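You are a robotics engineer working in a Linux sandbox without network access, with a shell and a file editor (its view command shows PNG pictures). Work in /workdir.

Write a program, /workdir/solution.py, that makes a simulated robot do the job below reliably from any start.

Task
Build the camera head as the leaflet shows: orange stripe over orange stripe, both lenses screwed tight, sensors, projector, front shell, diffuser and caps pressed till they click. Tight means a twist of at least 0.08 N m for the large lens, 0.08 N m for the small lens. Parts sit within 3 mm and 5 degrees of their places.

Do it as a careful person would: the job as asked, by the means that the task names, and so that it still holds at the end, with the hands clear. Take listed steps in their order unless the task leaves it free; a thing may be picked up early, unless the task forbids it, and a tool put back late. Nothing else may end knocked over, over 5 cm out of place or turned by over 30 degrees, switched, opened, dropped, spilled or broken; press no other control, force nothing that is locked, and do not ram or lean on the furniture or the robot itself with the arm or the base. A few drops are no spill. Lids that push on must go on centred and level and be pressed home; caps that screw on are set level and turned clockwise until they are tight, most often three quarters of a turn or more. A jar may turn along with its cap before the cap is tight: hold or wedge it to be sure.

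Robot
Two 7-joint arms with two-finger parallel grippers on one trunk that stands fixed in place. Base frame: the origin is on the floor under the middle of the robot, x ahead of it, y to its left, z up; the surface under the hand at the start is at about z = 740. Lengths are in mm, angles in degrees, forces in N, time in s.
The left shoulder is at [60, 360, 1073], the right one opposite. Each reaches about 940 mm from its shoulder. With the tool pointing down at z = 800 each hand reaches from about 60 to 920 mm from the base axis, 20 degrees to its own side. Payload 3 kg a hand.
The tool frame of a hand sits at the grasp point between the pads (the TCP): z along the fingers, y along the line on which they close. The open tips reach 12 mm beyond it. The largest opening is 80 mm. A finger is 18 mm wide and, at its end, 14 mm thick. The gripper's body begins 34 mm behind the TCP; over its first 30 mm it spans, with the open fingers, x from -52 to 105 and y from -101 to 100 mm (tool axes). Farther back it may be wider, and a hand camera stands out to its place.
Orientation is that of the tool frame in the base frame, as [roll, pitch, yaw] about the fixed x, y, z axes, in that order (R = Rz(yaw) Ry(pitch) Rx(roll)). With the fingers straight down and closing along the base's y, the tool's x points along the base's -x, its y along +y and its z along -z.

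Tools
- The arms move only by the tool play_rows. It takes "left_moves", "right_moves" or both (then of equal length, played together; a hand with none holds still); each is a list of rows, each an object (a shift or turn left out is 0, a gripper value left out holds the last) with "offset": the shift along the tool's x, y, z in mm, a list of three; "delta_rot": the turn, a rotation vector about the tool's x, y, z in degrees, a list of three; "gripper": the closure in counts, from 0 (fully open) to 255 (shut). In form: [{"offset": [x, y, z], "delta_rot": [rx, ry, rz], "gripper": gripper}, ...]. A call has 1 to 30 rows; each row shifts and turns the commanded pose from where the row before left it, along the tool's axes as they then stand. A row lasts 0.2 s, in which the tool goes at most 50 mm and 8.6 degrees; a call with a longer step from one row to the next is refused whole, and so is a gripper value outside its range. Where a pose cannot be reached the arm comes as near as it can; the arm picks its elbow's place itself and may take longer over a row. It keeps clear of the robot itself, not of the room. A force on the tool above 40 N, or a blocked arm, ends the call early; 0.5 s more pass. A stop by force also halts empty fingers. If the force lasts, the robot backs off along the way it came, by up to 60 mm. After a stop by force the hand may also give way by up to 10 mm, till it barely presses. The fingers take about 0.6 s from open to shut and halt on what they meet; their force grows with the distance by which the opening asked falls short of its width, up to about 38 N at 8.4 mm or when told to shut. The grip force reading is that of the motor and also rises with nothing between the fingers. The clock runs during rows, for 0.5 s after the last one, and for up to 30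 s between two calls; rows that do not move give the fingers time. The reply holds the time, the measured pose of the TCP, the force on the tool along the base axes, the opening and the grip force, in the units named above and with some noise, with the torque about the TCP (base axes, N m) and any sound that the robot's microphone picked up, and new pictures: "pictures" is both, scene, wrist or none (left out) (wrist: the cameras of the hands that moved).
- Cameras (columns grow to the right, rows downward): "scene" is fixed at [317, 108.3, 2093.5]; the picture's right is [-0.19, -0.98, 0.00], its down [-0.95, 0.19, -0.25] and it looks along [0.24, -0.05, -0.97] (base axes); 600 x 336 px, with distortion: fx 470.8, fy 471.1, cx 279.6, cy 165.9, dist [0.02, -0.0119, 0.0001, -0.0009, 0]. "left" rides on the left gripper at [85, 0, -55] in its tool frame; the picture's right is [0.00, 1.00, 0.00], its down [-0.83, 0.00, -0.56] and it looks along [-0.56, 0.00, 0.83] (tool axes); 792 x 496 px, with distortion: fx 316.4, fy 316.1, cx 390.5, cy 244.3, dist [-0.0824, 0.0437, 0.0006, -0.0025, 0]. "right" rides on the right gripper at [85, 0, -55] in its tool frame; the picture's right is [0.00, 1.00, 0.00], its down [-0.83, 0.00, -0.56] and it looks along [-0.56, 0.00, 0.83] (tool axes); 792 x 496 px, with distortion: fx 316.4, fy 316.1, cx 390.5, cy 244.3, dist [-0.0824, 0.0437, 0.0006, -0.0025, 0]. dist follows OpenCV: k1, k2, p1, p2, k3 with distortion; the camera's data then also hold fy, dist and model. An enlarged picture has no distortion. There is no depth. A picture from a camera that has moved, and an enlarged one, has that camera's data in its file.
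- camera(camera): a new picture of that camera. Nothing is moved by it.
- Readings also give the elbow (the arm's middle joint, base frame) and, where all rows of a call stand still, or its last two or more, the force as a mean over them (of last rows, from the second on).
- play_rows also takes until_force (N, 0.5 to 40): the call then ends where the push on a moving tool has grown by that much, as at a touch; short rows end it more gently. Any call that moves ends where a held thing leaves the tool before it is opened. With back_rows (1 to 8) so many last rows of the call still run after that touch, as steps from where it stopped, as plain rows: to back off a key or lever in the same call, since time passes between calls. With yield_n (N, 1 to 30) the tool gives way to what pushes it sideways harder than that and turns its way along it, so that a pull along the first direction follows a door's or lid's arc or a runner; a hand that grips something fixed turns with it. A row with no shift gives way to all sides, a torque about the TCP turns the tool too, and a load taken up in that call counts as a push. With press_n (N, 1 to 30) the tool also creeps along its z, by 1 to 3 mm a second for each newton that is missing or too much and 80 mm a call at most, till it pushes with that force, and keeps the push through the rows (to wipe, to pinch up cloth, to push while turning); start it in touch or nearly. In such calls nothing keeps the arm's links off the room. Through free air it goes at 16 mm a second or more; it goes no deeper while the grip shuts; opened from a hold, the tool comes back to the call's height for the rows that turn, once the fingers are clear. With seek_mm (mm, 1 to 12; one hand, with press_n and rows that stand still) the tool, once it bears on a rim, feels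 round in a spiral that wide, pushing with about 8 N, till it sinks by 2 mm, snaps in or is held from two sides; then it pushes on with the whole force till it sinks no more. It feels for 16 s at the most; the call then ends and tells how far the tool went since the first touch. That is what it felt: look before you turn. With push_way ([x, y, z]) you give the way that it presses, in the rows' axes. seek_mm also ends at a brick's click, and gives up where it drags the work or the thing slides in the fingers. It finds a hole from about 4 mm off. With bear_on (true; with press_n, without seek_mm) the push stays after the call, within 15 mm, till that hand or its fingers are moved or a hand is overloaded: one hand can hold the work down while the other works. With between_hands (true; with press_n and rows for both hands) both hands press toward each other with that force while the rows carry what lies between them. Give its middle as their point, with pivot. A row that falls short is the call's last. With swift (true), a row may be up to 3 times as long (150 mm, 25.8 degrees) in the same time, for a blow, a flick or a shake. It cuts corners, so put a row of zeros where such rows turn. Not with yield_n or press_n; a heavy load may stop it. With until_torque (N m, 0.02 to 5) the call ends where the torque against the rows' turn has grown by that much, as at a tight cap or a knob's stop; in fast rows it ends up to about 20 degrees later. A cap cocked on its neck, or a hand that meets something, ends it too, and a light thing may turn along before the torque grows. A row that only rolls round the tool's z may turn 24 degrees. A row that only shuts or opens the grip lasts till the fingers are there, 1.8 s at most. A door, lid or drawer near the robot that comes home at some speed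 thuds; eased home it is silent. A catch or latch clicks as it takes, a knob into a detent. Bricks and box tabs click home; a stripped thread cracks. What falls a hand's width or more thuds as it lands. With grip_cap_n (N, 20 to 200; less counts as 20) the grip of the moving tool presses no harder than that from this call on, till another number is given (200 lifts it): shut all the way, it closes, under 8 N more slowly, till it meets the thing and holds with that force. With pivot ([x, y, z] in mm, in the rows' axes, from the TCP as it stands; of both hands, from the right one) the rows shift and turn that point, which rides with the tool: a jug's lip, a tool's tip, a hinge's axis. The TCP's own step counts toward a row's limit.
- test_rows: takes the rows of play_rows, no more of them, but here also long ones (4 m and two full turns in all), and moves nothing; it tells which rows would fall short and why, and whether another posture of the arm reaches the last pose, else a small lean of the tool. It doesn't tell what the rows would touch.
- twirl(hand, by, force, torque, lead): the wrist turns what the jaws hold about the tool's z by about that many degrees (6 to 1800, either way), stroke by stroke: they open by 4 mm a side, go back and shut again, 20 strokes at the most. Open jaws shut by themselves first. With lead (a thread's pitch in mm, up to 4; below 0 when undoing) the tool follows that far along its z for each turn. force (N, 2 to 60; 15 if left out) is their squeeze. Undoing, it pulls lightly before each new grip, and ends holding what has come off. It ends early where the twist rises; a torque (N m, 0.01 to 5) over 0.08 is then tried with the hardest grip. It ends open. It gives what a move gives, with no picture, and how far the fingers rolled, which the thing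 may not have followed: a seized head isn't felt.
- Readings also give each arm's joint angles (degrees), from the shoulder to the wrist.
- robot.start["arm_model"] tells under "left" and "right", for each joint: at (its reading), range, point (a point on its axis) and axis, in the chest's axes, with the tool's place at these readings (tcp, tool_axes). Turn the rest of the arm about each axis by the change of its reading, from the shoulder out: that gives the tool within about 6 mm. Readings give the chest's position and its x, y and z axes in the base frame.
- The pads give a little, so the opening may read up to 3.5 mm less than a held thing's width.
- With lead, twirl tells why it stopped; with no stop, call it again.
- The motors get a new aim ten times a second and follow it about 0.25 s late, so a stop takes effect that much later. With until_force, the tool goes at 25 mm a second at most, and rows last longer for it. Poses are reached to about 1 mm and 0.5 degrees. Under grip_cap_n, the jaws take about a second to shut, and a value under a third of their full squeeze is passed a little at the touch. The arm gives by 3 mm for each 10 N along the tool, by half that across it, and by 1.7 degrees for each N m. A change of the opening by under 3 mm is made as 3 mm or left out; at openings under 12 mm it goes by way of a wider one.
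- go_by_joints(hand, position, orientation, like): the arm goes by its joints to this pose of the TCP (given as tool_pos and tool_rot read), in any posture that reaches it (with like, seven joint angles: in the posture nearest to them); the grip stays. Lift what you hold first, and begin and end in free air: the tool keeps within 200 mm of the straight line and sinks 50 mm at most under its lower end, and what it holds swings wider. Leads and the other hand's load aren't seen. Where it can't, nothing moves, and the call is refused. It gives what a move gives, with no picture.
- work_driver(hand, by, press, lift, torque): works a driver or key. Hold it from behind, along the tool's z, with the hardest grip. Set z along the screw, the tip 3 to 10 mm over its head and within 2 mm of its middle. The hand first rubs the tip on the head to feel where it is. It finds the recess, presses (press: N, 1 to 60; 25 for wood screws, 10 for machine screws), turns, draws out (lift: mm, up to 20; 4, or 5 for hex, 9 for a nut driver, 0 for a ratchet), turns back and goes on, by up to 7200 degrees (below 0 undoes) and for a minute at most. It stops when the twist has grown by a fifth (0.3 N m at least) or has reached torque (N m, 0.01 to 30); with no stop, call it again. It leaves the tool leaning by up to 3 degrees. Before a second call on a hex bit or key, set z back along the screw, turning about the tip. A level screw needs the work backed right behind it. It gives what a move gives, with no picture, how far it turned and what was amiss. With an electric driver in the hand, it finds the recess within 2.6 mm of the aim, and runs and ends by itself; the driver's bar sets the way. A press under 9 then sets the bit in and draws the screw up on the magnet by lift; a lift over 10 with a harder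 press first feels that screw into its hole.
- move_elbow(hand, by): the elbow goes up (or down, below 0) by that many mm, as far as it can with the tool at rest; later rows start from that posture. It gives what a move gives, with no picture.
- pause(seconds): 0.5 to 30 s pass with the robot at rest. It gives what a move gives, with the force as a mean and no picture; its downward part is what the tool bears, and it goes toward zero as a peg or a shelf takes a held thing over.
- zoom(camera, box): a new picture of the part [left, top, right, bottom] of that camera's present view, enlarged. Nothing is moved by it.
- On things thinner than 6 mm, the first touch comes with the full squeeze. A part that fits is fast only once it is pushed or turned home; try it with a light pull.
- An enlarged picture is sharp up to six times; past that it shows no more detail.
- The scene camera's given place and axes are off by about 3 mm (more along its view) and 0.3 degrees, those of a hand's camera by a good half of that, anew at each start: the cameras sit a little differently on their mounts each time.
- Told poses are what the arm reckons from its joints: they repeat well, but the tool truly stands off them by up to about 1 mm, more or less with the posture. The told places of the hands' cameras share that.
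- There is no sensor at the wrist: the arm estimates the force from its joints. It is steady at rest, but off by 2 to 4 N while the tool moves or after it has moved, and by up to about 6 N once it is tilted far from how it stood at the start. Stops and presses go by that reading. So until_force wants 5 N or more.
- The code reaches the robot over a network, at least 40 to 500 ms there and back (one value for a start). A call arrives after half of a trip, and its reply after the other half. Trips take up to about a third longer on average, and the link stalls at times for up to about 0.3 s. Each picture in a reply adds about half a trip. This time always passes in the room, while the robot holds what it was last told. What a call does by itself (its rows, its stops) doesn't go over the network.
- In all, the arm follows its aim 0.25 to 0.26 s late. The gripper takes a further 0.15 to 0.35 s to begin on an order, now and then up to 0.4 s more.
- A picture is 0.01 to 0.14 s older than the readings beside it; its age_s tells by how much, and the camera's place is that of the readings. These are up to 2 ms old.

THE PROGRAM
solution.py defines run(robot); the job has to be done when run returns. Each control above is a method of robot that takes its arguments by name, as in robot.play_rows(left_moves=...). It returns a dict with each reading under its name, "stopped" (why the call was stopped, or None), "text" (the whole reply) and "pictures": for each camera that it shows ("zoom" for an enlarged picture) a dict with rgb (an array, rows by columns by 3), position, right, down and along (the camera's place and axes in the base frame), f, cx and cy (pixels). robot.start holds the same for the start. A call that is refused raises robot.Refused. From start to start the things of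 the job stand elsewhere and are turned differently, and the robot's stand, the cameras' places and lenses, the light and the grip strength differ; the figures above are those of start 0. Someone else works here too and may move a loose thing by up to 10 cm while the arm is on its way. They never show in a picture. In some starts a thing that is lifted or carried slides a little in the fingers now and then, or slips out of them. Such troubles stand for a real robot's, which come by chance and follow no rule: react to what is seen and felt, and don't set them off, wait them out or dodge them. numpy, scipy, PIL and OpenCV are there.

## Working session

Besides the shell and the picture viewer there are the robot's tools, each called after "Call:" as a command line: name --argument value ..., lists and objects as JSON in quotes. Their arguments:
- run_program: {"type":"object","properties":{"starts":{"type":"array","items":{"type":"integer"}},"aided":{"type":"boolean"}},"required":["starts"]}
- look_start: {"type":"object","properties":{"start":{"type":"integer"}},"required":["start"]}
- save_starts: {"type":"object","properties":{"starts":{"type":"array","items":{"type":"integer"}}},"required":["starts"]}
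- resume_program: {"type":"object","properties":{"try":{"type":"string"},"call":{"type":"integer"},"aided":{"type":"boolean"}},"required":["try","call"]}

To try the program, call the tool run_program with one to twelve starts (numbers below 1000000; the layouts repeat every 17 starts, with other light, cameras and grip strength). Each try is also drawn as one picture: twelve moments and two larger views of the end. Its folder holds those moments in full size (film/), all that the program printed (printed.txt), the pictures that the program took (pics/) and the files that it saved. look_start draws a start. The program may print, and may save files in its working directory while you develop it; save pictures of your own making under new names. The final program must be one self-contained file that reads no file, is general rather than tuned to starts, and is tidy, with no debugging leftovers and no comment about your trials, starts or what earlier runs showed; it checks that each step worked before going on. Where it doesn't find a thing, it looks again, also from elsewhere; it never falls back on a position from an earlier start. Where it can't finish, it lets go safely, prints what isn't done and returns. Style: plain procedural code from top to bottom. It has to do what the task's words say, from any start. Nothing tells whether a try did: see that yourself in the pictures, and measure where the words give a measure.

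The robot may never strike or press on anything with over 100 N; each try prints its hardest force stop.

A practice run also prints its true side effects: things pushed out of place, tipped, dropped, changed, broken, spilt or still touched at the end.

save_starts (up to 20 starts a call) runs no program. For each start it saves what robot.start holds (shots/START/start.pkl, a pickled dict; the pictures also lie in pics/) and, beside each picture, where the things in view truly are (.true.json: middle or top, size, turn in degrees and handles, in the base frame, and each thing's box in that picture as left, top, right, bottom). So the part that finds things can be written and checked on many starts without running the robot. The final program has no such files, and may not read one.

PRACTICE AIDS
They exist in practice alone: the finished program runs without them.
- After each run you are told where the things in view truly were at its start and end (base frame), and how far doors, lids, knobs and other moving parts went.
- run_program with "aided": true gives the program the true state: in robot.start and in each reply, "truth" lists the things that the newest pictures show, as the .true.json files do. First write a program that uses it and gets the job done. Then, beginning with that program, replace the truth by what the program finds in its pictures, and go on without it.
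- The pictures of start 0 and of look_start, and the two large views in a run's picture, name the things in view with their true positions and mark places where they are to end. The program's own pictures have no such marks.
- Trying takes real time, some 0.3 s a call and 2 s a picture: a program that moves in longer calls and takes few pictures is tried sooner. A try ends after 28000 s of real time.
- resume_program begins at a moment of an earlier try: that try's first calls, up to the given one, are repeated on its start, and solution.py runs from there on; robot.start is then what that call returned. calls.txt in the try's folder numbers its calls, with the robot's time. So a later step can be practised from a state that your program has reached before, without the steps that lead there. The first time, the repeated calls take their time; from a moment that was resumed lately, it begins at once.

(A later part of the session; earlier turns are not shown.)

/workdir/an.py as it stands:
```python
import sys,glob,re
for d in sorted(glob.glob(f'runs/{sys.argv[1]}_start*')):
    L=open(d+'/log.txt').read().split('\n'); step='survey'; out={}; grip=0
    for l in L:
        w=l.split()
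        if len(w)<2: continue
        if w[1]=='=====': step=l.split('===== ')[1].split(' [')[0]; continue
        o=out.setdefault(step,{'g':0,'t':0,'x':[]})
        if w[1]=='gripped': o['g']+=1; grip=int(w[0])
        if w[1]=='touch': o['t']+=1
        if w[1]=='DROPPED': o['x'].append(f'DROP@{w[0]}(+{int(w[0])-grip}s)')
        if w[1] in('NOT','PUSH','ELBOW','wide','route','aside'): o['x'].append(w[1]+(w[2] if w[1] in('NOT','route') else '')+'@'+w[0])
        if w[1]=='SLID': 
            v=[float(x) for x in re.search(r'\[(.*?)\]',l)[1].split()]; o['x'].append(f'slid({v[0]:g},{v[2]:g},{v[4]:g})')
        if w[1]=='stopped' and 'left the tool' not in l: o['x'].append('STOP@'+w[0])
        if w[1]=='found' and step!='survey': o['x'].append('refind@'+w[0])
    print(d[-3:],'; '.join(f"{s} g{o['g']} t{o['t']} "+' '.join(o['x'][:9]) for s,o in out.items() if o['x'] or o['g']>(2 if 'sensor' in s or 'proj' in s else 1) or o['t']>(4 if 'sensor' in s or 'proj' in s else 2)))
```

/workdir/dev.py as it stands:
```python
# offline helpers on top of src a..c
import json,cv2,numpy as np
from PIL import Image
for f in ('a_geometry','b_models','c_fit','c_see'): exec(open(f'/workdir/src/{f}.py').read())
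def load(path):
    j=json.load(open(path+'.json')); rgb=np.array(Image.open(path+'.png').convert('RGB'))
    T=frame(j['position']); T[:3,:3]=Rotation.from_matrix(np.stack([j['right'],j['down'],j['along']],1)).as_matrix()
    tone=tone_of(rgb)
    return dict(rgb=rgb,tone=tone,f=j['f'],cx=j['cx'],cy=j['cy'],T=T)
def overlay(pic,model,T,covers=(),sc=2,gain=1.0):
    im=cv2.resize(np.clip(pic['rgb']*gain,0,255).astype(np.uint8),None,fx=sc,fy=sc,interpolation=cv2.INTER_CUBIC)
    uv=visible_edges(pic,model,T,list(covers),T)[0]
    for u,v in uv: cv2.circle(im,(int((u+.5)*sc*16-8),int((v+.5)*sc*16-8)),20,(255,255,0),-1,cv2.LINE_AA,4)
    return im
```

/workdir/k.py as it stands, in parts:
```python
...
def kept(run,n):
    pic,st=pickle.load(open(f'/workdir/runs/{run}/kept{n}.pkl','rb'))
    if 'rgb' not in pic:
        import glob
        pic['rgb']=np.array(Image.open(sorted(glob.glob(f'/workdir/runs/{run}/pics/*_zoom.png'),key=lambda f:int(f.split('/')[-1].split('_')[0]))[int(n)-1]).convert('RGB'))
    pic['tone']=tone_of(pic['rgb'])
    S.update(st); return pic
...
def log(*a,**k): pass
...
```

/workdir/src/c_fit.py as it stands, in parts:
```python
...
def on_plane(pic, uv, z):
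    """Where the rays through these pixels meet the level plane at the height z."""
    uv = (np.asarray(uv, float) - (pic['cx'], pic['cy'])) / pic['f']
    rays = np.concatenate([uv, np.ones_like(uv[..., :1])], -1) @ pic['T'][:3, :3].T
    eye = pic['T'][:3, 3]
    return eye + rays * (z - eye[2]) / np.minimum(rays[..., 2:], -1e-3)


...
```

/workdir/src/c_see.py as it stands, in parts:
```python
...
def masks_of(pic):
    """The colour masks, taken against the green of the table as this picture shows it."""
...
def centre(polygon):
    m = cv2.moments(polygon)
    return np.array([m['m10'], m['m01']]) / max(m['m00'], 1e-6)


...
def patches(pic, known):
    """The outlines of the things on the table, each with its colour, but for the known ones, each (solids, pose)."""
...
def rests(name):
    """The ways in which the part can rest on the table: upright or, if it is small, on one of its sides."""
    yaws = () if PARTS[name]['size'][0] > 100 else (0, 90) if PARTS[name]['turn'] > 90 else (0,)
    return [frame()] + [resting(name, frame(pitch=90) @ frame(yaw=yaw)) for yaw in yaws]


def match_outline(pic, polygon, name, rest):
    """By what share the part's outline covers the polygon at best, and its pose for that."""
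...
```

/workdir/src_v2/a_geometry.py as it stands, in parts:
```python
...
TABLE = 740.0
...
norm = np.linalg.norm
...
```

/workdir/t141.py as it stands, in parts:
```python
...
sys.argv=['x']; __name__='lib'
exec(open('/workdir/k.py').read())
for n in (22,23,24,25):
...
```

Call:
run_program --starts '[153,154,156,157,158,159,160,162,163,164,166,167]'

```text
start 153: the program ran to its end; ended at 886 s after 425 calls; force stops 0; side effects: none; picture: runs/033_start153/film.png
truly, at the start (base frame, mm): camera back shell middle [718.0, 29.0, 753.0], turned -6.0 degrees; copper heat block middle [474.0, -1.0, 746.0], turned 94.0 degrees; circuit board middle [750.0, 194.0, 747.0], turned 8.0 degrees; end bumper middle [541.0, -40.0, 762.0], turned 106.0 degrees; end bumper middle [564.0, 168.0, 762.0], turned -131.0 degrees; depth sensor middle [720.0, 133.0, 749.0], turned -90.0 degrees; dot projector middle [791.0, 266.0, 749.0], turned 62.0 degrees; colour sensor middle [661.0, 256.0, 749.0], turned 67.0 degrees; camera front shell middle [584.0, -250.0, 758.0], turned -91.0 degrees; large lens middle [632.0, -63.0, 758.0], turned -105.0 degrees; large lens cap middle [795.0, -126.0, 746.0], turned -75.0 degrees; small lens middle [734.0, -181.0, 752.0], turned 104.0 degrees; small lens cap middle [791.0, -242.0, 746.0], turned 155.0 degrees; projector diffuser middle [731.0, -232.0, 747.0], turned -118.0 degrees
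truly, at the end (base frame, mm): camera back shell middle [719.0, 30.0, 753.0], turned -20.0 degrees; copper heat block middle [719.0, 30.0, 750.0], turned -20.0 degrees; circuit board middle [719.0, 30.0, 763.0], turned -20.0 degrees; end bumper middle [646.0, 56.0, 765.0], turned 161.0 degrees; end bumper middle [793.0, 3.0, 765.0], turned -20.0 degrees; depth sensor middle [684.0, 43.0, 773.0], turned -20.0 degrees; dot projector middle [719.0, 30.0, 773.0], turned 160.0 degrees; colour sensor middle [755.0, 17.0, 773.0], turned 160.0 degrees; camera front shell middle [719.0, 30.0, 772.0], turned -20.0 degrees; large lens middle [684.0, 43.0, 802.0], turned 12.0 degrees; large lens cap middle [684.0, 43.0, 820.0], turned -65.0 degrees; small lens middle [755.0, 17.0, 799.0], turned 149.0 degrees; small lens cap middle [755.0, 17.0, 814.0], turned 165.0 degrees; projector diffuser middle [719.0, 30.0, 794.0], turned -16.0 degrees
The camera head is built.

start 154: the program ran to its end; ended at 899 s after 447 calls; force stops 0; side effects: none; picture: runs/033_start154/film.png
truly, at the start (base frame, mm): camera back shell middle [610.0, 49.0, 753.0], turned 5.0 degrees; copper heat block middle [649.0, 180.0, 746.0], turned 25.0 degrees; circuit board middle [426.0, 288.0, 747.0], turned -111.0 degrees; end bumper middle [732.0, 208.0, 762.0], turned 143.0 degrees; end bumper middle [832.0, 350.0, 762.0], turned 54.0 degrees; depth sensor middle [753.0, 56.0, 749.0], turned 150.0 degrees; dot projector middle [671.0, 241.0, 749.0], turned 38.0 degrees; colour sensor middle [627.0, 338.0, 749.0], turned 142.0 degrees; camera front shell middle [523.0, -162.0, 758.0], turned -82.0 degrees; large lens middle [730.0, -1.0, 758.0], turned -91.0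 degrees; large lens cap middle [653.0, -36.0, 746.0], turned -98.0 degrees; small lens middle [683.0, -188.0, 755.0], turned -65.0 degrees; small lens cap middle [750.0, -160.0, 746.0], turned -99.0 degrees; projector diffuser middle [736.0, -227.0, 747.0], turned -81.0 degrees; leaflet middle [904.0, 68.0, 873.0], turned -91.0 degrees
truly, at the end (base frame, mm): camera back shell middle [610.0, 45.0, 753.0], turned -5.0 degrees; copper heat block middle [611.0, 46.0, 750.0], turned -5.0 degrees; circuit board middle [610.0, 45.0, 763.0], turned -4.0 degrees; end bumper middle [533.0, 51.0, 765.0], turned 175.0 degrees; end bumper middle [688.0, 39.0, 765.0], turned -5.0 degrees; depth sensor middle [573.0, 48.0, 773.0], turned -4.0 degrees; dot projector middle [610.0, 45.0, 773.0], turned -4.0 degrees; colour sensor middle [648.0, 42.0, 773.0], turned 175.0 degrees; camera front shell middle [610.0, 45.0, 772.0], turned -5.0 degrees; large lens middle [573.0, 48.0, 802.0], turned -109.0 degrees; large lens cap middle [573.0, 48.0, 820.0], turned -178.0 degrees; small lens middle [648.0, 42.0, 799.0], turned -66.0 degrees; small lens cap middle [648.0, 42.0, 814.0], turned -103.0 degrees; projector diffuser middle [610.0, 45.0, 794.0], turned -160.0 degrees
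The camera head is built.

start 156: the program ran to its end; ended at 835 s after 378 calls; force stops 0; side effects: none; picture: runs/033_start156/film.png
truly, at the start (base frame, mm): camera back shell middle [541.0, -86.0, 753.0], turned -12.0 degrees; copper heat block middle [734.0, -70.0, 746.0], turned 154.0 degrees; circuit board middle [561.0, 58.0, 747.0], turned 130.0 degrees; end bumper middle [505.0, -221.0, 762.0], turned 72.0 degrees; end bumper middle [528.0, 181.0, 762.0], turned 59.0 degrees; depth sensor middle [685.0, -8.0, 749.0], turned -178.0 degrees; dot projector middle [698.0, 161.0, 749.0], turned -119.0 degrees; colour sensor middle [754.0, 239.0, 749.0], turned -20.0 degrees; camera front shell middle [505.0, -356.0, 758.0], turned -63.0 degrees; large lens middle [582.0, -211.0, 758.0], turned -102.0 degrees; large lens cap middle [744.0, -220.0, 746.0], turned -57.0 degrees; small lens middle [683.0, -297.0, 755.0], turned -107.0 degrees; small lens cap middle [812.0, -336.0, 746.0], turned 171.0 degrees; projector diffuser middle [743.0, -277.0, 747.0], turned 78.0 degrees
truly, at the end (base frame, mm): camera back shell middle [542.0, -86.0, 753.0], turned -17.0 degrees; copper heat block middle [543.0, -86.0, 750.0], turned 163.0 degrees; circuit board middle [543.0, -87.0, 763.0], turned -16.0 degrees; end bumper middle [467.0, -64.0, 765.0], turned 163.0 degrees; end bumper middle [617.0, -109.0, 765.0], turned -17.0 degrees; depth sensor middle [506.0, -76.0, 773.0], turned 164.0 degrees; dot projector middle [543.0, -87.0, 773.0], turned -17.0 degrees; colour sensor middle [579.0, -97.0, 773.0], turned 164.0 degrees; camera front shell middle [542.0, -86.0, 772.0], turned -17.0 degrees; large lens middle [506.0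, -76.0, 802.0], turned 34.0 degrees; large lens cap middle [506.0, -76.0, 820.0], turned -59.0 degrees; small lens middle [579.0, -97.0, 799.0], turned -106.0 degrees; small lens cap middle [579.0, -97.0, 814.0], turned 110.0 degrees; projector diffuser middle [542.0, -86.0, 794.0], turned -163.0 degrees
The camera head is built.

start 157: the program ran to its end; ended at 1035 s after 486 calls; force stops 0; side effects: none; picture: runs/033_start157/film.png
truly, at the start (base frame, mm): camera back shell middle [616.0, -166.0, 753.0], turned -98.0 degrees; copper heat block middle [534.0, -159.0, 746.0], turned -109.0 degrees; circuit board middle [504.0, 164.0, 747.0], turned -171.0 degrees; end bumper middle [769.0, -200.0, 762.0], turned -60.0 degrees; end bumper middle [650.0, 290.0, 762.0], turned -120.0 degrees; depth sensor middle [792.0, 58.0, 749.0], turned -83.0 degrees; dot projector middle [848.0, 95.0, 749.0], turned 141.0 degrees; colour sensor middle [838.0, 193.0, 749.0], turned -109.0 degrees; camera front shell middle [567.0, -442.0, 758.0], turned -89.0 degrees; large lens middle [705.0, -212.0, 758.0], turned -103.0 degrees; large lens cap middle [767.0, -292.0, 746.0], turned -89.0 degrees; small lens middle [544.0, -305.0, 755.0], turned -108.0 degrees; small lens cap middle [626.0, -314.0, 746.0], turned -64.0 degrees; projector diffuser middle [682.0, -279.0, 747.0], turned -5.0 degrees
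truly, at the end (base frame, mm): camera back shell middle [613.0, -169.0, 753.0], turned -106.0 degrees; copper heat block middle [613.0, -169.0, 750.0], turned -106.0 degrees; circuit board middle [613.0, -169.0, 763.0], turned -106.0 degrees; end bumper middle [592.0, -244.0, 765.0], turned -106.0 degrees; end bumper middle [634.0, -94.0, 765.0], turned 74.0 degrees; depth sensor middle [624.0, -133.0, 773.0], turned 74.0 degrees; dot projector middle [613.0, -169.0, 773.0], turned 74.0 degrees; colour sensor middle [603.0, -206.0, 773.0], turned -106.0 degrees; camera front shell middle [613.0, -169.0, 772.0], turned -106.0 degrees; large lens middle [623.0, -133.0, 802.0], turned 18.0 degrees; large lens cap middle [623.0, -133.0, 820.0], turned -29.0 degrees; small lens middle [603.0, -206.0, 799.0], turned -108.0 degrees; small lens cap middle [603.0, -206.0, 814.0], turned -65.0 degrees; projector diffuser middle [613.0, -169.0, 794.0], turned 83.0 degrees
The camera head is built.

start 158: the program ran to its end; ended at 216 s after 142 calls; force stops 0; side effects: none; picture: runs/033_start158/film.png
truly, at the start (base frame, mm): camera back shell middle [635.0, -112.0, 753.0], turned -102.0 degrees; copper heat block middle [696.0, 13.0, 746.0], turned 97.0 degrees; circuit board middle [377.0, 101.0, 747.0], turned -82.0 degrees; end bumper middle [634.0, 123.0, 762.0], turned 90.0 degrees; end bumper middle [529.0, -110.0, 762.0], turned -41.0 degrees; depth sensor middle [618.0, 57.0, 749.0], turned 62.0 degrees; dot projector middle [620.0, 183.0, 749.0], turned -108.0 degrees; colour sensor middle [754.0, 255.0, 749.0], turned -54.0 degrees; camera front shell middle [509.0, -267.0, 758.0], turned -78.0 degrees; large lens middle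 [649.0, -246.0, 758.0], turned -99.0 degrees; large lens cap middle [718.0, -254.0, 746.0], turned 70.0 degrees; small lens middle [639.0, -328.0, 752.0], turned -9.0 degrees; small lens cap middle [703.0, -309.0, 746.0], turned -92.0 degrees; projector diffuser middle [681.0, -388.0, 747.0], turned -119.0 degrees
truly, at the end (base frame, mm): camera back shell middle [635.0, -112.0, 753.0], turned -102.0 degrees; copper heat block middle [635.0, -112.0, 750.0], turned 78.0 degrees; circuit board middle [636.0, -112.0, 763.0], turned -102.0 degrees; end bumper middle [634.0, 123.0, 762.0], turned 90.0 degrees; end bumper middle [529.0, -110.0, 762.0], turned -41.0 degrees; depth sensor middle [618.0, 57.0, 749.0], turned 62.0 degrees; dot projector middle [620.0, 183.0, 749.0], turned -108.0 degrees; colour sensor middle [754.0, 255.0, 749.0], turned -54.0 degrees; camera front shell middle [509.0, -267.0, 758.0], turned -78.0 degrees; large lens middle [649.0, -246.0, 758.0], turned -99.0 degrees; large lens cap middle [718.0, -254.0, 746.0], turned 70.0 degrees; small lens middle [639.0, -328.0, 752.0], turned -9.0 degrees; small lens cap middle [703.0, -309.0, 746.0], turned -92.0 degrees; projector diffuser middle [681.0, -388.0, 747.0], turned -119.0 degrees
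Not fitted: circuit board, depth sensor, dot projector, colour sensor, front shell, first bumper, second bumper, small lens, large lens, diffuser, large cap, small cap

start 159: the program ran to its end; ended at 1017 s after 502 calls; force stops 0; side effects: none; picture: runs/033_start159/film.png
truly, at the start (base frame, mm): camera back shell middle [681.0, -83.0, 753.0], turned -93.0 degrees; copper heat block middle [718.0, 94.0, 746.0], turned 114.0 degrees; circuit board middle [521.0, 11.0, 747.0], turned -29.0 degrees; end bumper middle [600.0, 202.0, 762.0], turned -166.0 degrees; end bumper middle [667.0, 244.0, 762.0], turned 131.0 degrees; depth sensor middle [754.0, -29.0, 749.0], turned -65.0 degrees; dot projector middle [769.0, 198.0, 749.0], turned -51.0 degrees; colour sensor middle [743.0, 249.0, 749.0], turned 6.0 degrees; camera front shell middle [603.0, -297.0, 758.0], turned -119.0 degrees; large lens middle [806.0, -106.0, 758.0], turned -66.0 degrees; large lens cap middle [802.0, -221.0, 746.0], turned 103.0 degrees; small lens middle [740.0, -225.0, 755.0], turned -82.0 degrees; small lens cap middle [769.0, -291.0, 746.0], turned -89.0 degrees; projector diffuser middle [704.0, -317.0, 747.0], turned -78.0 degrees
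truly, at the end (base frame, mm): camera back shell middle [681.0, -84.0, 753.0], turned -102.0 degrees; copper heat block middle [682.0, -83.0, 750.0], turned 78.0 degrees; circuit board middle [682.0, -83.0, 763.0], turned -102.0 degrees; end bumper middle [665.0, -160.0, 765.0], turned -102.0 degrees; end bumper middle [698.0, -7.0, 765.0], turned 78.0 degrees; depth sensor middle [689.0, -46.0, 773.0], turned 78.0 degrees; dot projector middle [682.0, -83.0, 773.0], turned 78.0 degrees; colour sensor middle [674.0, -120.0, 773.0], turned -102.0 degrees; camera front shell middle [681.0, -84.0, 772.0], turned -102.0 degrees; large lens middle [689.0, -46.0, 802.0], turned -18.0 degrees; large lens cap middle [689.0, -46.0, 820.0], turned -180.0 degrees; small lens middle [673.0, -121.0, 799.0], turned -108.0 degrees; small lens cap middle [673.0, -121.0, 814.0], turned -86.0 degrees; projector diffuser middle [681.0, -84.0, 794.0], turned 45.0 degrees
The camera head is built.

start 160: the program ran to its end; ended at 930 s after 466 calls; force stops 0; side effects: none; picture: runs/033_start160/film.png
truly, at the start (base frame, mm): camera back shell middle [609.0, -130.0, 753.0], turned -66.0 degrees; copper heat block middle [666.0, 56.0, 746.0], turned -99.0 degrees; circuit board middle [453.0, 214.0, 747.0], turned 29.0 degrees; end bumper middle [668.0, 177.0, 762.0], turned 4.0 degrees; end bumper middle [606.0, 325.0, 762.0], turned -108.0 degrees; depth sensor middle [763.0, -57.0, 749.0], turned -11.0 degrees; dot projector middle [860.0, 82.0, 749.0], turned 48.0 degrees; colour sensor middle [821.0, 235.0, 749.0], turned -81.0 degrees; camera front shell middle [575.0, -341.0, 758.0], turned -98.0 degrees; large lens middle [731.0,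 -199.0, 758.0], turned -53.0 degrees; large lens cap middle [777.0, -116.0, 746.0], turned -80.0 degrees; small lens middle [678.0, -301.0, 755.0], turned -74.0 degrees; small lens cap middle [749.0, -259.0, 746.0], turned -120.0 degrees; projector diffuser middle [743.0, -406.0, 747.0], turned -17.0 degrees
truly, at the end (base frame, mm): camera back shell middle [607.0, -132.0, 753.0], turned -76.0 degrees; copper heat block middle [607.0, -132.0, 750.0], turned -76.0 degrees; circuit board middle [607.0, -132.0, 763.0], turned -76.0 degrees; end bumper middle [626.0, -208.0, 765.0], turned -76.0 degrees; end bumper middle [588.0, -56.0, 765.0], turned 104.0 degrees; depth sensor middle [598.0, -96.0, 773.0], turned 104.0 degrees; dot projector middle [607.0, -132.0, 773.0], turned -76.0 degrees; colour sensor middle [616.0, -169.0, 773.0], turned -76.0 degrees; camera front shell middle [607.0, -132.0, 772.0], turned -76.0 degrees; large lens middle [598.0, -95.0, 802.0], turned 56.0 degrees; large lens cap middle [598.0, -95.0, 820.0], turned -5.0 degrees; small lens middle [616.0, -169.0, 799.0], turned -14.0 degrees; small lens cap middle [616.0, -169.0, 814.0], turned -121.0 degrees; projector diffuser middle [607.0, -132.0, 794.0], turned 98.0 degrees
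The camera head is built.

start 162: the program ran to its end; ended at 1179 s after 626 calls; force stops 0; side effects: none; picture: runs/033_start162/film.png
truly, at the start (base frame, mm): camera back shell middle [619.0, -57.0, 753.0], turned 83.0 degrees; copper heat block middle [698.0, 52.0, 746.0], turned -152.0 degrees; circuit board middle [643.0, 417.0, 747.0], turned 12.0 degrees; end bumper middle [757.0, 352.0, 762.0], turned -118.0 degrees; end bumper middle [591.0, 65.0, 762.0], turned -81.0 degrees; depth sensor middle [703.0, 115.0, 749.0], turned 129.0 degrees; dot projector middle [843.0, 236.0, 749.0], turned -44.0 degrees; colour sensor middle [893.0, 366.0, 749.0], turned -62.0 degrees; camera front shell middle [490.0, -180.0, 758.0], turned -108.0 degrees; large lens middle [733.0, -39.0, 758.0], turned -74.0 degrees; large lens cap middle [747.0, -113.0, 746.0], turned 39.0 degrees; small lens middle [649.0, -216.0, 752.0], turned 139.0 degrees; small lens cap middle [819.0, -131.0, 746.0], turned -63.0 degrees; projector diffuser middle [623.0, -263.0, 747.0], turned -127.0 degrees; leaflet middle [981.0, -59.0, 873.0], turned -94.0 degrees
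truly, at the end (base frame, mm): camera back shell middle [620.0, -61.0, 753.0], turned 77.0 degrees; copper heat block middle [620.0, -61.0, 750.0], turned -103.0 degrees; circuit board middle [619.0, -62.0, 763.0], turned 78.0 degrees; end bumper middle [603.0, -138.0, 765.0], turned -102.0 degrees; end bumper middle [636.0, 15.0, 765.0], turned 77.0 degrees; depth sensor middle [611.0, -99.0, 773.0], turned 78.0 degrees; dot projector middle [619.0, -62.0, 773.0], turned -102.0 degrees; colour sensor middle [628.0, -24.0, 773.0], turned 78.0 degrees; camera front shell middle [620.0, -61.0, 772.0], turned 77.0 degrees; large lens middle [611.0, -98.0, 802.0], turned 50.0 degrees; large lens cap middle [611.0, -98.0, 820.0], turned 71.0 degrees; small lens middle [628.0, -24.0, 799.0], turned 80.0 degrees; small lens cap middle [628.0, -24.0, 814.0], turned -15.0 degrees; projector diffuser middle [620.0, -61.0, 794.0], turned -125.0 degrees
The camera head is built.

start 163: the program ran to its end; ended at 1297 s after 566 calls; force stops 0; side effects: none; picture: runs/033_start163/film.png
truly, at the start (base frame, mm): camera back shell middle [662.0, 60.0, 753.0], turned -96.0 degrees; copper heat block middle [660.0, 473.0, 746.0], turned 109.0 degrees; circuit board middle [477.0, 219.0, 747.0], turned -29.0 degrees; end bumper middle [577.0, 142.0, 762.0], turned 32.0 degrees; end bumper middle [426.0, 124.0, 762.0], turned -128.0 degrees; depth sensor middle [738.0, 113.0, 749.0], turned -164.0 degrees; dot projector middle [757.0, 224.0, 749.0], turned 56.0 degrees; colour sensor middle [752.0, 368.0, 749.0], turned -69.0 degrees; camera front shell middle [502.0, -103.0, 758.0], turned -58.0 degrees; large lens middle [598.0, -115.0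, 758.0], turned -83.0 degrees; large lens cap middle [750.0, 14.0, 746.0], turned -53.0 degrees; small lens middle [625.0, -63.0, 752.0], turned 7.0 degrees; small lens cap middle [773.0, -205.0, 746.0], turned -53.0 degrees; projector diffuser middle [596.0, -240.0, 747.0], turned 164.0 degrees; leaflet middle [927.0, -36.0, 873.0], turned -87.0 degrees
truly, at the end (base frame, mm): camera back shell middle [655.0, 62.0, 753.0], turned -103.0 degrees; copper heat block middle [655.0, 62.0, 750.0], turned 77.0 degrees; circuit board middle [655.0, 62.0, 763.0], turned -103.0 degrees; end bumper middle [672.0, 138.0, 765.0], turned 77.0 degrees; end bumper middle [638.0, -14.0, 765.0], turned -103.0 degrees; depth sensor middle [664.0, 99.0, 773.0], turned 77.0 degrees; dot projector middle [655.0, 62.0, 773.0], turned 77.0 degrees; colour sensor middle [647.0, 25.0, 773.0], turned 77.0 degrees; camera front shell middle [655.0, 62.0, 772.0], turned -103.0 degrees; large lens middle [663.0, 99.0, 802.0], turned 70.0 degrees; large lens cap middle [663.0, 99.0, 820.0], turned -169.0 degrees; small lens middle [646.0, 25.0, 799.0], turned 43.0 degrees; small lens cap middle [646.0, 25.0, 814.0], turned -22.0 degrees; projector diffuser middle [655.0, 62.0, 794.0], turned -165.0 degrees
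The camera head is built.

start 164: the program ran to its end; ended at 943 s after 448 calls; force stops 0; side effects: none; picture: runs/033_start164/film.png
truly, at the start (base frame, mm): camera back shell middle [662.0, -123.0, 753.0], turned -94.0 degrees; copper heat block middle [482.0, -176.0, 746.0], turned 3.0 degrees; circuit board middle [787.0, -120.0, 747.0], turned 115.0 degrees; end bumper middle [569.0, 140.0, 762.0], turned -152.0 degrees; end bumper middle [482.0, -108.0, 762.0], turned 30.0 degrees; depth sensor middle [734.0, 109.0, 749.0], turned -23.0 degrees; dot projector middle [820.0, 165.0, 749.0], turned -85.0 degrees; colour sensor middle [720.0, 251.0, 749.0], turned -138.0 degrees; camera front shell middle [492.0, -331.0, 758.0], turned -114.0 degrees; large lens middle [730.0, -235.0, 758.0], turned -178.0 degrees; large lens cap middle [806.0, -226.0, 746.0], turned -73.0 degrees; small lens middle [583.0, -266.0, 755.0], turned -91.0 degrees; small lens cap middle [819.0, -316.0, 746.0], turned -121.0 degrees; projector diffuser middle [800.0, -393.0, 747.0], turned -56.0 degrees
truly, at the end (base frame, mm): camera back shell middle [663.0, -127.0, 753.0], turned -99.0 degrees; copper heat block middle [662.0, -128.0, 750.0], turned -99.0 degrees; circuit board middle [663.0, -128.0, 763.0], turned -99.0 degrees; end bumper middle [675.0, -50.0, 765.0], turned 81.0 degrees; end bumper middle [651.0, -205.0, 765.0], turned -99.0 degrees; depth sensor middle [668.0, -90.0, 773.0], turned -98.0 degrees; dot projector middle [663.0, -128.0, 773.0], turned -98.0 degrees; colour sensor middle [657.0, -165.0, 773.0], turned -99.0 degrees; camera front shell middle [663.0, -127.0, 772.0], turned -99.0 degrees; large lens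 middle [669.0, -90.0, 802.0], turned 175.0 degrees; large lens cap middle [669.0, -90.0, 820.0], turned -52.0 degrees; small lens middle [657.0, -165.0, 799.0], turned -99.0 degrees; small lens cap middle [657.0, -165.0, 814.0], turned -100.0 degrees; projector diffuser middle [663.0, -127.0, 794.0], turned 103.0 degrees
The camera head is built.

start 166: the program ran to its end; ended at 644 s after 361 calls; force stops 0; side effects: none; picture: runs/033_start166/film.png
truly, at the start (base frame, mm): camera back shell middle [588.0, -137.0, 753.0], turned -123.0 degrees; copper heat block middle [468.0, -113.0, 746.0], turned 167.0 degrees; circuit board middle [659.0, 97.0, 747.0], turned -54.0 degrees; end bumper middle [618.0, 214.0, 762.0], turned 136.0 degrees; end bumper middle [519.0, 161.0, 762.0], turned 44.0 degrees; depth sensor middle [751.0, -52.0, 749.0], turned 88.0 degrees; dot projector middle [688.0, -7.0, 749.0], turned 4.0 degrees; colour sensor middle [833.0, 102.0, 749.0], turned -47.0 degrees; camera front shell middle [488.0, -342.0, 758.0], turned -91.0 degrees; large lens middle [716.0, -250.0, 758.0], turned -91.0 degrees; large lens cap middle [684.0, -306.0, 746.0], turned -97.0 degrees; small lens middle [625.0, -360.0, 755.0], turned -79.0 degrees; small lens cap middle [754.0, -360.0, 746.0], turned -104.0 degrees; projector diffuser middle [583.0, -342.0, 747.0], turned -82.0 degrees; leaflet middle [929.0, -160.0, 873.0], turned -103.0 degrees
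truly, at the end (base frame, mm): camera back shell middle [594.0, -144.0, 753.0], turned -134.0 degrees; circuit board middle [594.0, -144.0, 763.0], turned -133.0 degrees; end bumper middle [647.0, -86.0, 765.0], turned 47.0 degrees; end bumper middle [540.0, -200.0, 765.0], turned -134.0 degrees; depth sensor middle [620.0, -116.0, 773.0], turned 47.0 degrees; dot projector middle [594.0, -144.0, 773.0], turned 47.0 degrees; colour sensor middle [568.0, -171.0, 773.0], turned -133.0 degrees; camera front shell middle [594.0, -144.0, 772.0], turned -133.0 degrees; large lens middle [741.0, -220.0, 755.0], turned -21.0 degrees; large lens cap middle [541.0, -41.0, 746.0], turned -122.0 degrees; small lens middle [568.0, -171.0, 799.0], turned -60.0 degrees; small lens cap middle [480.0, -120.0, 746.0], turned -154.0 degrees; projector diffuser middle [583.0, -342.0, 747.0], turned -82.0 degrees
Not fitted: large lens, diffuser, large cap, small cap

start 167: the program ran to its end; ended at 74 s after 52 calls; force stops 0; side effects: none; picture: runs/033_start167/film.png
truly, at the start (base frame, mm): camera back shell middle [655.0, -23.0, 753.0], turned 84.0 degrees; copper heat block middle [616.0, 119.0, 746.0], turned 60.0 degrees; circuit board middle [520.0, -196.0, 747.0], turned 108.0 degrees; end bumper middle [691.0, -210.0, 762.0], turned -166.0 degrees; end bumper middle [495.0, 24.0, 762.0], turned -146.0 degrees; depth sensor middle [760.0, 38.0, 749.0], turned -65.0 degrees; dot projector middle [683.0, 109.0, 749.0], turned -101.0 degrees; colour sensor middle [614.0, 201.0, 749.0], turned 79.0 degrees; camera front shell middle [507.0, -375.0, 758.0], turned -121.0 degrees; large lens middle [600.0, -192.0, 758.0], turned -112.0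 degrees; large lens cap middle [752.0, -217.0, 746.0], turned -70.0 degrees; small lens middle [620.0, -262.0, 755.0], turned -58.0 degrees; small lens cap middle [783.0, -349.0, 746.0], turned -73.0 degrees; projector diffuser middle [599.0, -384.0, 747.0], turned 54.0 degrees
truly, at the end (base frame, mm): camera back shell middle [655.0, -23.0, 753.0], turned 84.0 degrees; copper heat block middle [616.0, 119.0, 746.0], turned 60.0 degrees; circuit board middle [520.0, -196.0, 747.0], turned 108.0 degrees; end bumper middle [691.0, -210.0, 762.0], turned -166.0 degrees; end bumper middle [495.0, 24.0, 762.0], turned -146.0 degrees; depth sensor middle [760.0, 38.0, 749.0], turned -65.0 degrees; dot projector middle [683.0, 109.0, 749.0], turned -101.0 degrees; colour sensor middle [614.0, 201.0, 749.0], turned 79.0 degrees; camera front shell middle [507.0, -375.0, 758.0], turned -121.0 degrees; large lens middle [600.0, -192.0, 758.0], turned -112.0 degrees; large lens cap middle [752.0, -217.0, 746.0], turned -70.0 degrees; small lens middle [620.0, -262.0, 755.0], turned -58.0 degrees; small lens cap middle [783.0, -349.0, 746.0], turned -73.0 degrees; projector diffuser middle [599.0, -384.0, 747.0], turned 54.0 degrees
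Not fitted: heat block, circuit board, depth sensor, dot projector, colour sensor, front shell, first bumper, second bumper, small lens, large lens, diffuser, large cap, small cap
```

```bash
cd /workdir; echo --- 158; sed -n '/===== circuit/,$p' runs/033_start158/log.txt | cut -c1-150 | grep -v " look " | head -24; echo --- 167; tail -n +8 runs/033_start167/log.txt | cut -c1-120 | grep -v -E "found (d|c|h|f|s|l)" | head -30; echo --- 166; sed -n '/===== large lens/,$p' runs/033_start166/log.txt | cut -c1-150 | grep -v -E " look |in hand|at grip" | head -50
```

```text
--- 158
102 ===== circuit board [-4 -31 -11 165 -8 46 -8] [16 34 8 110 -7 37 40]
102 plan circuit board True 22.8 right (180, 0)
109 inspect circuit board 0.95 (376.9 101.2 740.0 y-81.6) [-1.1 1.4 0.3] #23
114 at grip True [-0.06 -0.05 0.37] #24
117 gripped 35.3 30.9
117 in hand 0.9 0.89 [-0.58 0.09 0.06] #25
123 inspect back shell 0.83 (635.4 -112.3 740.0 y-102.0) [-0.3 0.4 0.1] #26
125 inspect back shell 0.76 (634.7 -112.1 740.0 y-102.3) [0 -0.7 -0.3] #27
125 seat 0.83 [0.23 0.37 0.52 0.16] #27
128 in hand 0.82 0.82 [-0.57 0.1 0.13] #28
129 stopped stopped in row 3 (right hand): the held thing left the tool; the commanded pose is now the measured one
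131 touch (0.0, 0.0) 11.55 [0.34 -0.15] [0.34 -0.25] [1 0.2 0.2] False
131 DROPPED circuit board 0.0 (635.5 -112.2 783.0 y77.8) (634.0 -111.7 797.9 y77.8)
--- 167
38 look 400 -200 #10
41 look 560 -60 #11
45 look 700 -420 #12
50 look 330 -400 #13
56 look 300 60 #14
61 look 700 420 #15
65 look 330 400 #16
69 look 740 30 #17
69 found back shell 0.86 (655.2 -22.7 740.0 y84.2) 13
--- 166
558 ===== large lens [-18 -31 5 165 4 46 -17] [38 17 -18 130 8 33 88]
558 plan large lens True 5.8 right (-60, 0)
564 any rest 0.76 0.77 (716.2 -250.7 740.0 y0.0)
564 inspect large lens 0.76 (716.2 -250.7 740.0 y0.0) [-1.2 -0.7 0] #82
574 gripped 29.2 43.7
576 stopped stopped in row 4 (right hand): the held thing left the tool; the commanded pose is now the measured one
576 DROPPED large lens 0.0 (715.2 -250.8 871.6 y-60.1) (716.0 -250.9 792.3 y-60.1)
590 found large lens 0.66 (735.1 -236.4 755.0 y68.7 lean90) 3
590 plan large lens True inf left (-180, 55)
590 aside large cap 1.7
594 inspect large cap 0.86 (684.3 -305.8 740.0 y-0.0) [-0.2 0.1 0] #88
602 gripped 34.8 43.7
603 set down large cap (540.0 -40.0 740.0 y-25.0)
614 plan large lens True inf left (-180, 55)
614 aside small cap 5.0
619 inspect small cap 0.99 (754.1 -359.6 740.0 y0.0) [-0.1 0.4 0] #92
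627 gripped 28.9 43.7
628 set down small cap (480.0 -120.0 740.0 y-50.0)
641 plan large lens True inf left (-180, 55)
```

```bash
cd /workdir && grep found runs/033_start167/log.txt | cut -c1-80; python3 an.py 033; cat > t167.py <<'EOF'
import sys
sys.argv=['x']; __name__='lib'
exec(open('/workdir/k.py').read())
for n in range(5,18):
    pic=kept('033_start167',n); 
    for poly,col in patches(pic,()):
        c=on_plane(pic,centre(poly),TABLE+15)[:2]
        if norm(c-(620,-262))<30 or norm(c-(507,-375))<30: 
            print(n,col,c.round(),[(nm[:7],[round(match_outline(pic,poly,nm,r)[0],2) for r in rests(nm)]) for nm in ('small lens','front shell')])
EOF
python3 t167.py
```

```text
69 found heat block 0.89 (616.1 119.3 740.0 y60.4) 13
69 found colour sensor 0.79 (614.1 200.7 740.0 y80.4) 13
69 found back shell 0.86 (655.2 -22.7 740.0 y84.2) 13
69 found dot projector 0.87 (684.2 110.1 740.0 y80.1) 13
69 found depth sensor 0.88 (759.2 39.7 740.0 y27.7) 13
69 found first bumper 0.88 (495.4 23.8 740.0 y-146.9) 13
69 found circuit board 0.77 (519.6 -195.4 740.0 y107.9) 13
69 found large lens 0.66 (594.3 -216.3 755.0 y76.0 lean90) 13
69 found second bumper 0.82 (691.5 -209.8 740.0 y-165.8) 13
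69 found large cap 0.82 (751.8 -215.9 740.0 y0.0) 13
153 small lens g2 t1 ; small cap g1 t6 slid(0.5,-0.1,-3.2)
154 depth sensor g3 t4 ; second bumper g2 t1 
156 
157 dot projector g3 t4 ; colour sensor g2 t1 ELBOW@383; second bumper g2 t6 
158 heat block g1 t1 NOTTHERE@59 refind@69; circuit board g1 t1 DROP@131(+14s)
159 depth sensor g3 t4 DROP@186(+4s) refind@194; dot projector g2 t4 slid(-0.1,1.7,-0.5); first bumper g2 t3 DROP@441(+5s) refind@450; small lens g1 t4 slid(0,0.1,1.7); large lens g2 t1 ; large cap g2 t1 DROP@935(+4s) refind@943 route5.7@945
160 depth sensor g3 t4 slid(0.1,2.5,-0.4); front shell g2 t1 DROP@384(+2s) refind@392; first bumper g1 t1 ELBOW@438
162 colour sensor g3 t4 ; front shell g2 t1 ; first bumper g1 t10 ; second bumper g3 t18 slid(1.3,-0.6,-1.1) slid(0,-0.1,1.5); small lens g2 t1 
163 heat block g2 t1 aside@55; depth sensor g2 t1 NOTTHERE@186 refind@193 DROP@212(+4s) refind@219; small lens g5 t1 DROP@647(+5s) refind@660 slid(-0.5,-0.5,-1.4) slid(-4.4,4.2,4.1); large lens g4 t1 DROP@919(+5s) refind@927; large cap g1 t1 slid(0.1,1.1,0)
164 first bumper g1 t10 
166 heat block g1 t1 slid(0.1,3.4,-0.4); colour sensor g3 t4 slid(-0.3,2.6,0.1); large lens g3 t0 DROP@576(+2s) refind@590 aside@590 aside@614
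167 
```

```bash
cd /workdir && cat > t167.py <<'EOF'
import sys
sys.argv=['x']; __name__='lib'
exec(open('/workdir/k.py').read())
ims=[]
for n in (9,12):
    pic=kept('033_start167',n); m=masks_of(pic)
    rgb=cv2.blur(pic['rgb'],(5,5))[::4,::4].reshape(-1,3).astype(float); tint=np.log((rgb[:,::2]+6)/(rgb[:,1:2]+6))
    green=(tint[:,0]<-.15)&(tint[:,1]<-.07)&(tint[:,0]>-.5); print(green.mean(),np.median(rgb[green],0),np.median(rgb,0))
    ims.append(np.hstack([cv2.resize(a,(640,400))[::-1,::-1] for a in (pic['rgb'],np.dstack([m['thing']*np.uint8(255)]*3))]))
Image.fromarray(np.vstack(ims)).save('pics/a.png')
EOF
python3 t167.py
```

```text
0.0 [nan nan nan] [120.  120.   88.5]
0.0 [nan nan nan] [116. 115.  85.]
numpy/_core/fromnumeric.py:3860: RuntimeWarning: Mean of empty slice.
  return _methods._mean(a, axis=axis, dtype=dtype,
numpy/_core/_methods.py:136: RuntimeWarning: invalid value encountered in divide
  ret = um.true_divide(
```

View /workdir/pics/a.png

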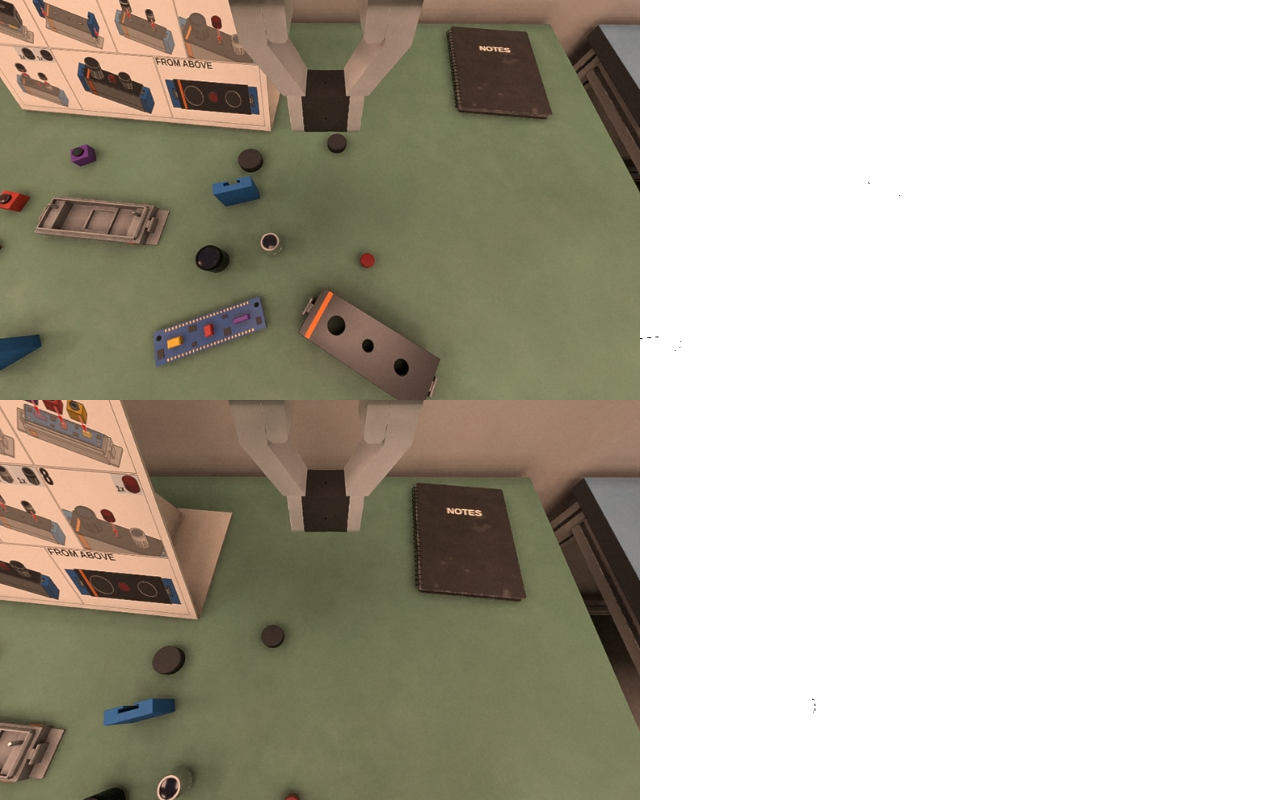

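```bash
cd /workdir && ls && wc -l src/* solution.py && cat build.sh
```

```text
__pycache__
an.py
bs.py
build.sh
core.py
d0.py
d1.py
d2.py
d3.py
d4.py
d5.py
d6.py
dev.py
ed.py
eg.py
eg2.py
f1.py
f2.py
f3.py
head.py
k.py
k2.py
k3.py
k4.py
k5.py
k6.py
layouts.pkl
lib0.py
m1.py
m2.py
m3.py
m4.py
mont.py
o1.txt
off.py
p1.py
p2.py
parts0.py
pics
r.py
reg.py
reg2.py
regs.py
rg3.py
runs
shots
solution.py
src
src_old
src_v1
src_v2
start0
t141.py
t167.py
t_cal.py
tab.py
tab.txt
tri.py
x_bump.py
x_common.py
x_fit.py
x_flip.py
x_hand.py
x_settle.py
x_survey.py
x_tight.py
zt.py
    79 src/a_geometry.py
   260 src/b_models.py
   165 src/c_fit.py
   244 src/c_see.py
   246 src/d_motion.py
   121 src/e_find.py
   178 src/e_plan.py
   407 src/f_task.py
    21 src/z_log.py
  1721 solution.py
  3442 total
cd /workdir; cat src/a_*.py src/b_*.py src/c_fit.py src/c_see.py src/d_*.py src/e_find.py src/e_plan.py src/f_*.py src/z_log.py > solution.py; python3 -m py_compile solution.py && python3 -m pyflakes solution.py 2>/dev/null | head
```

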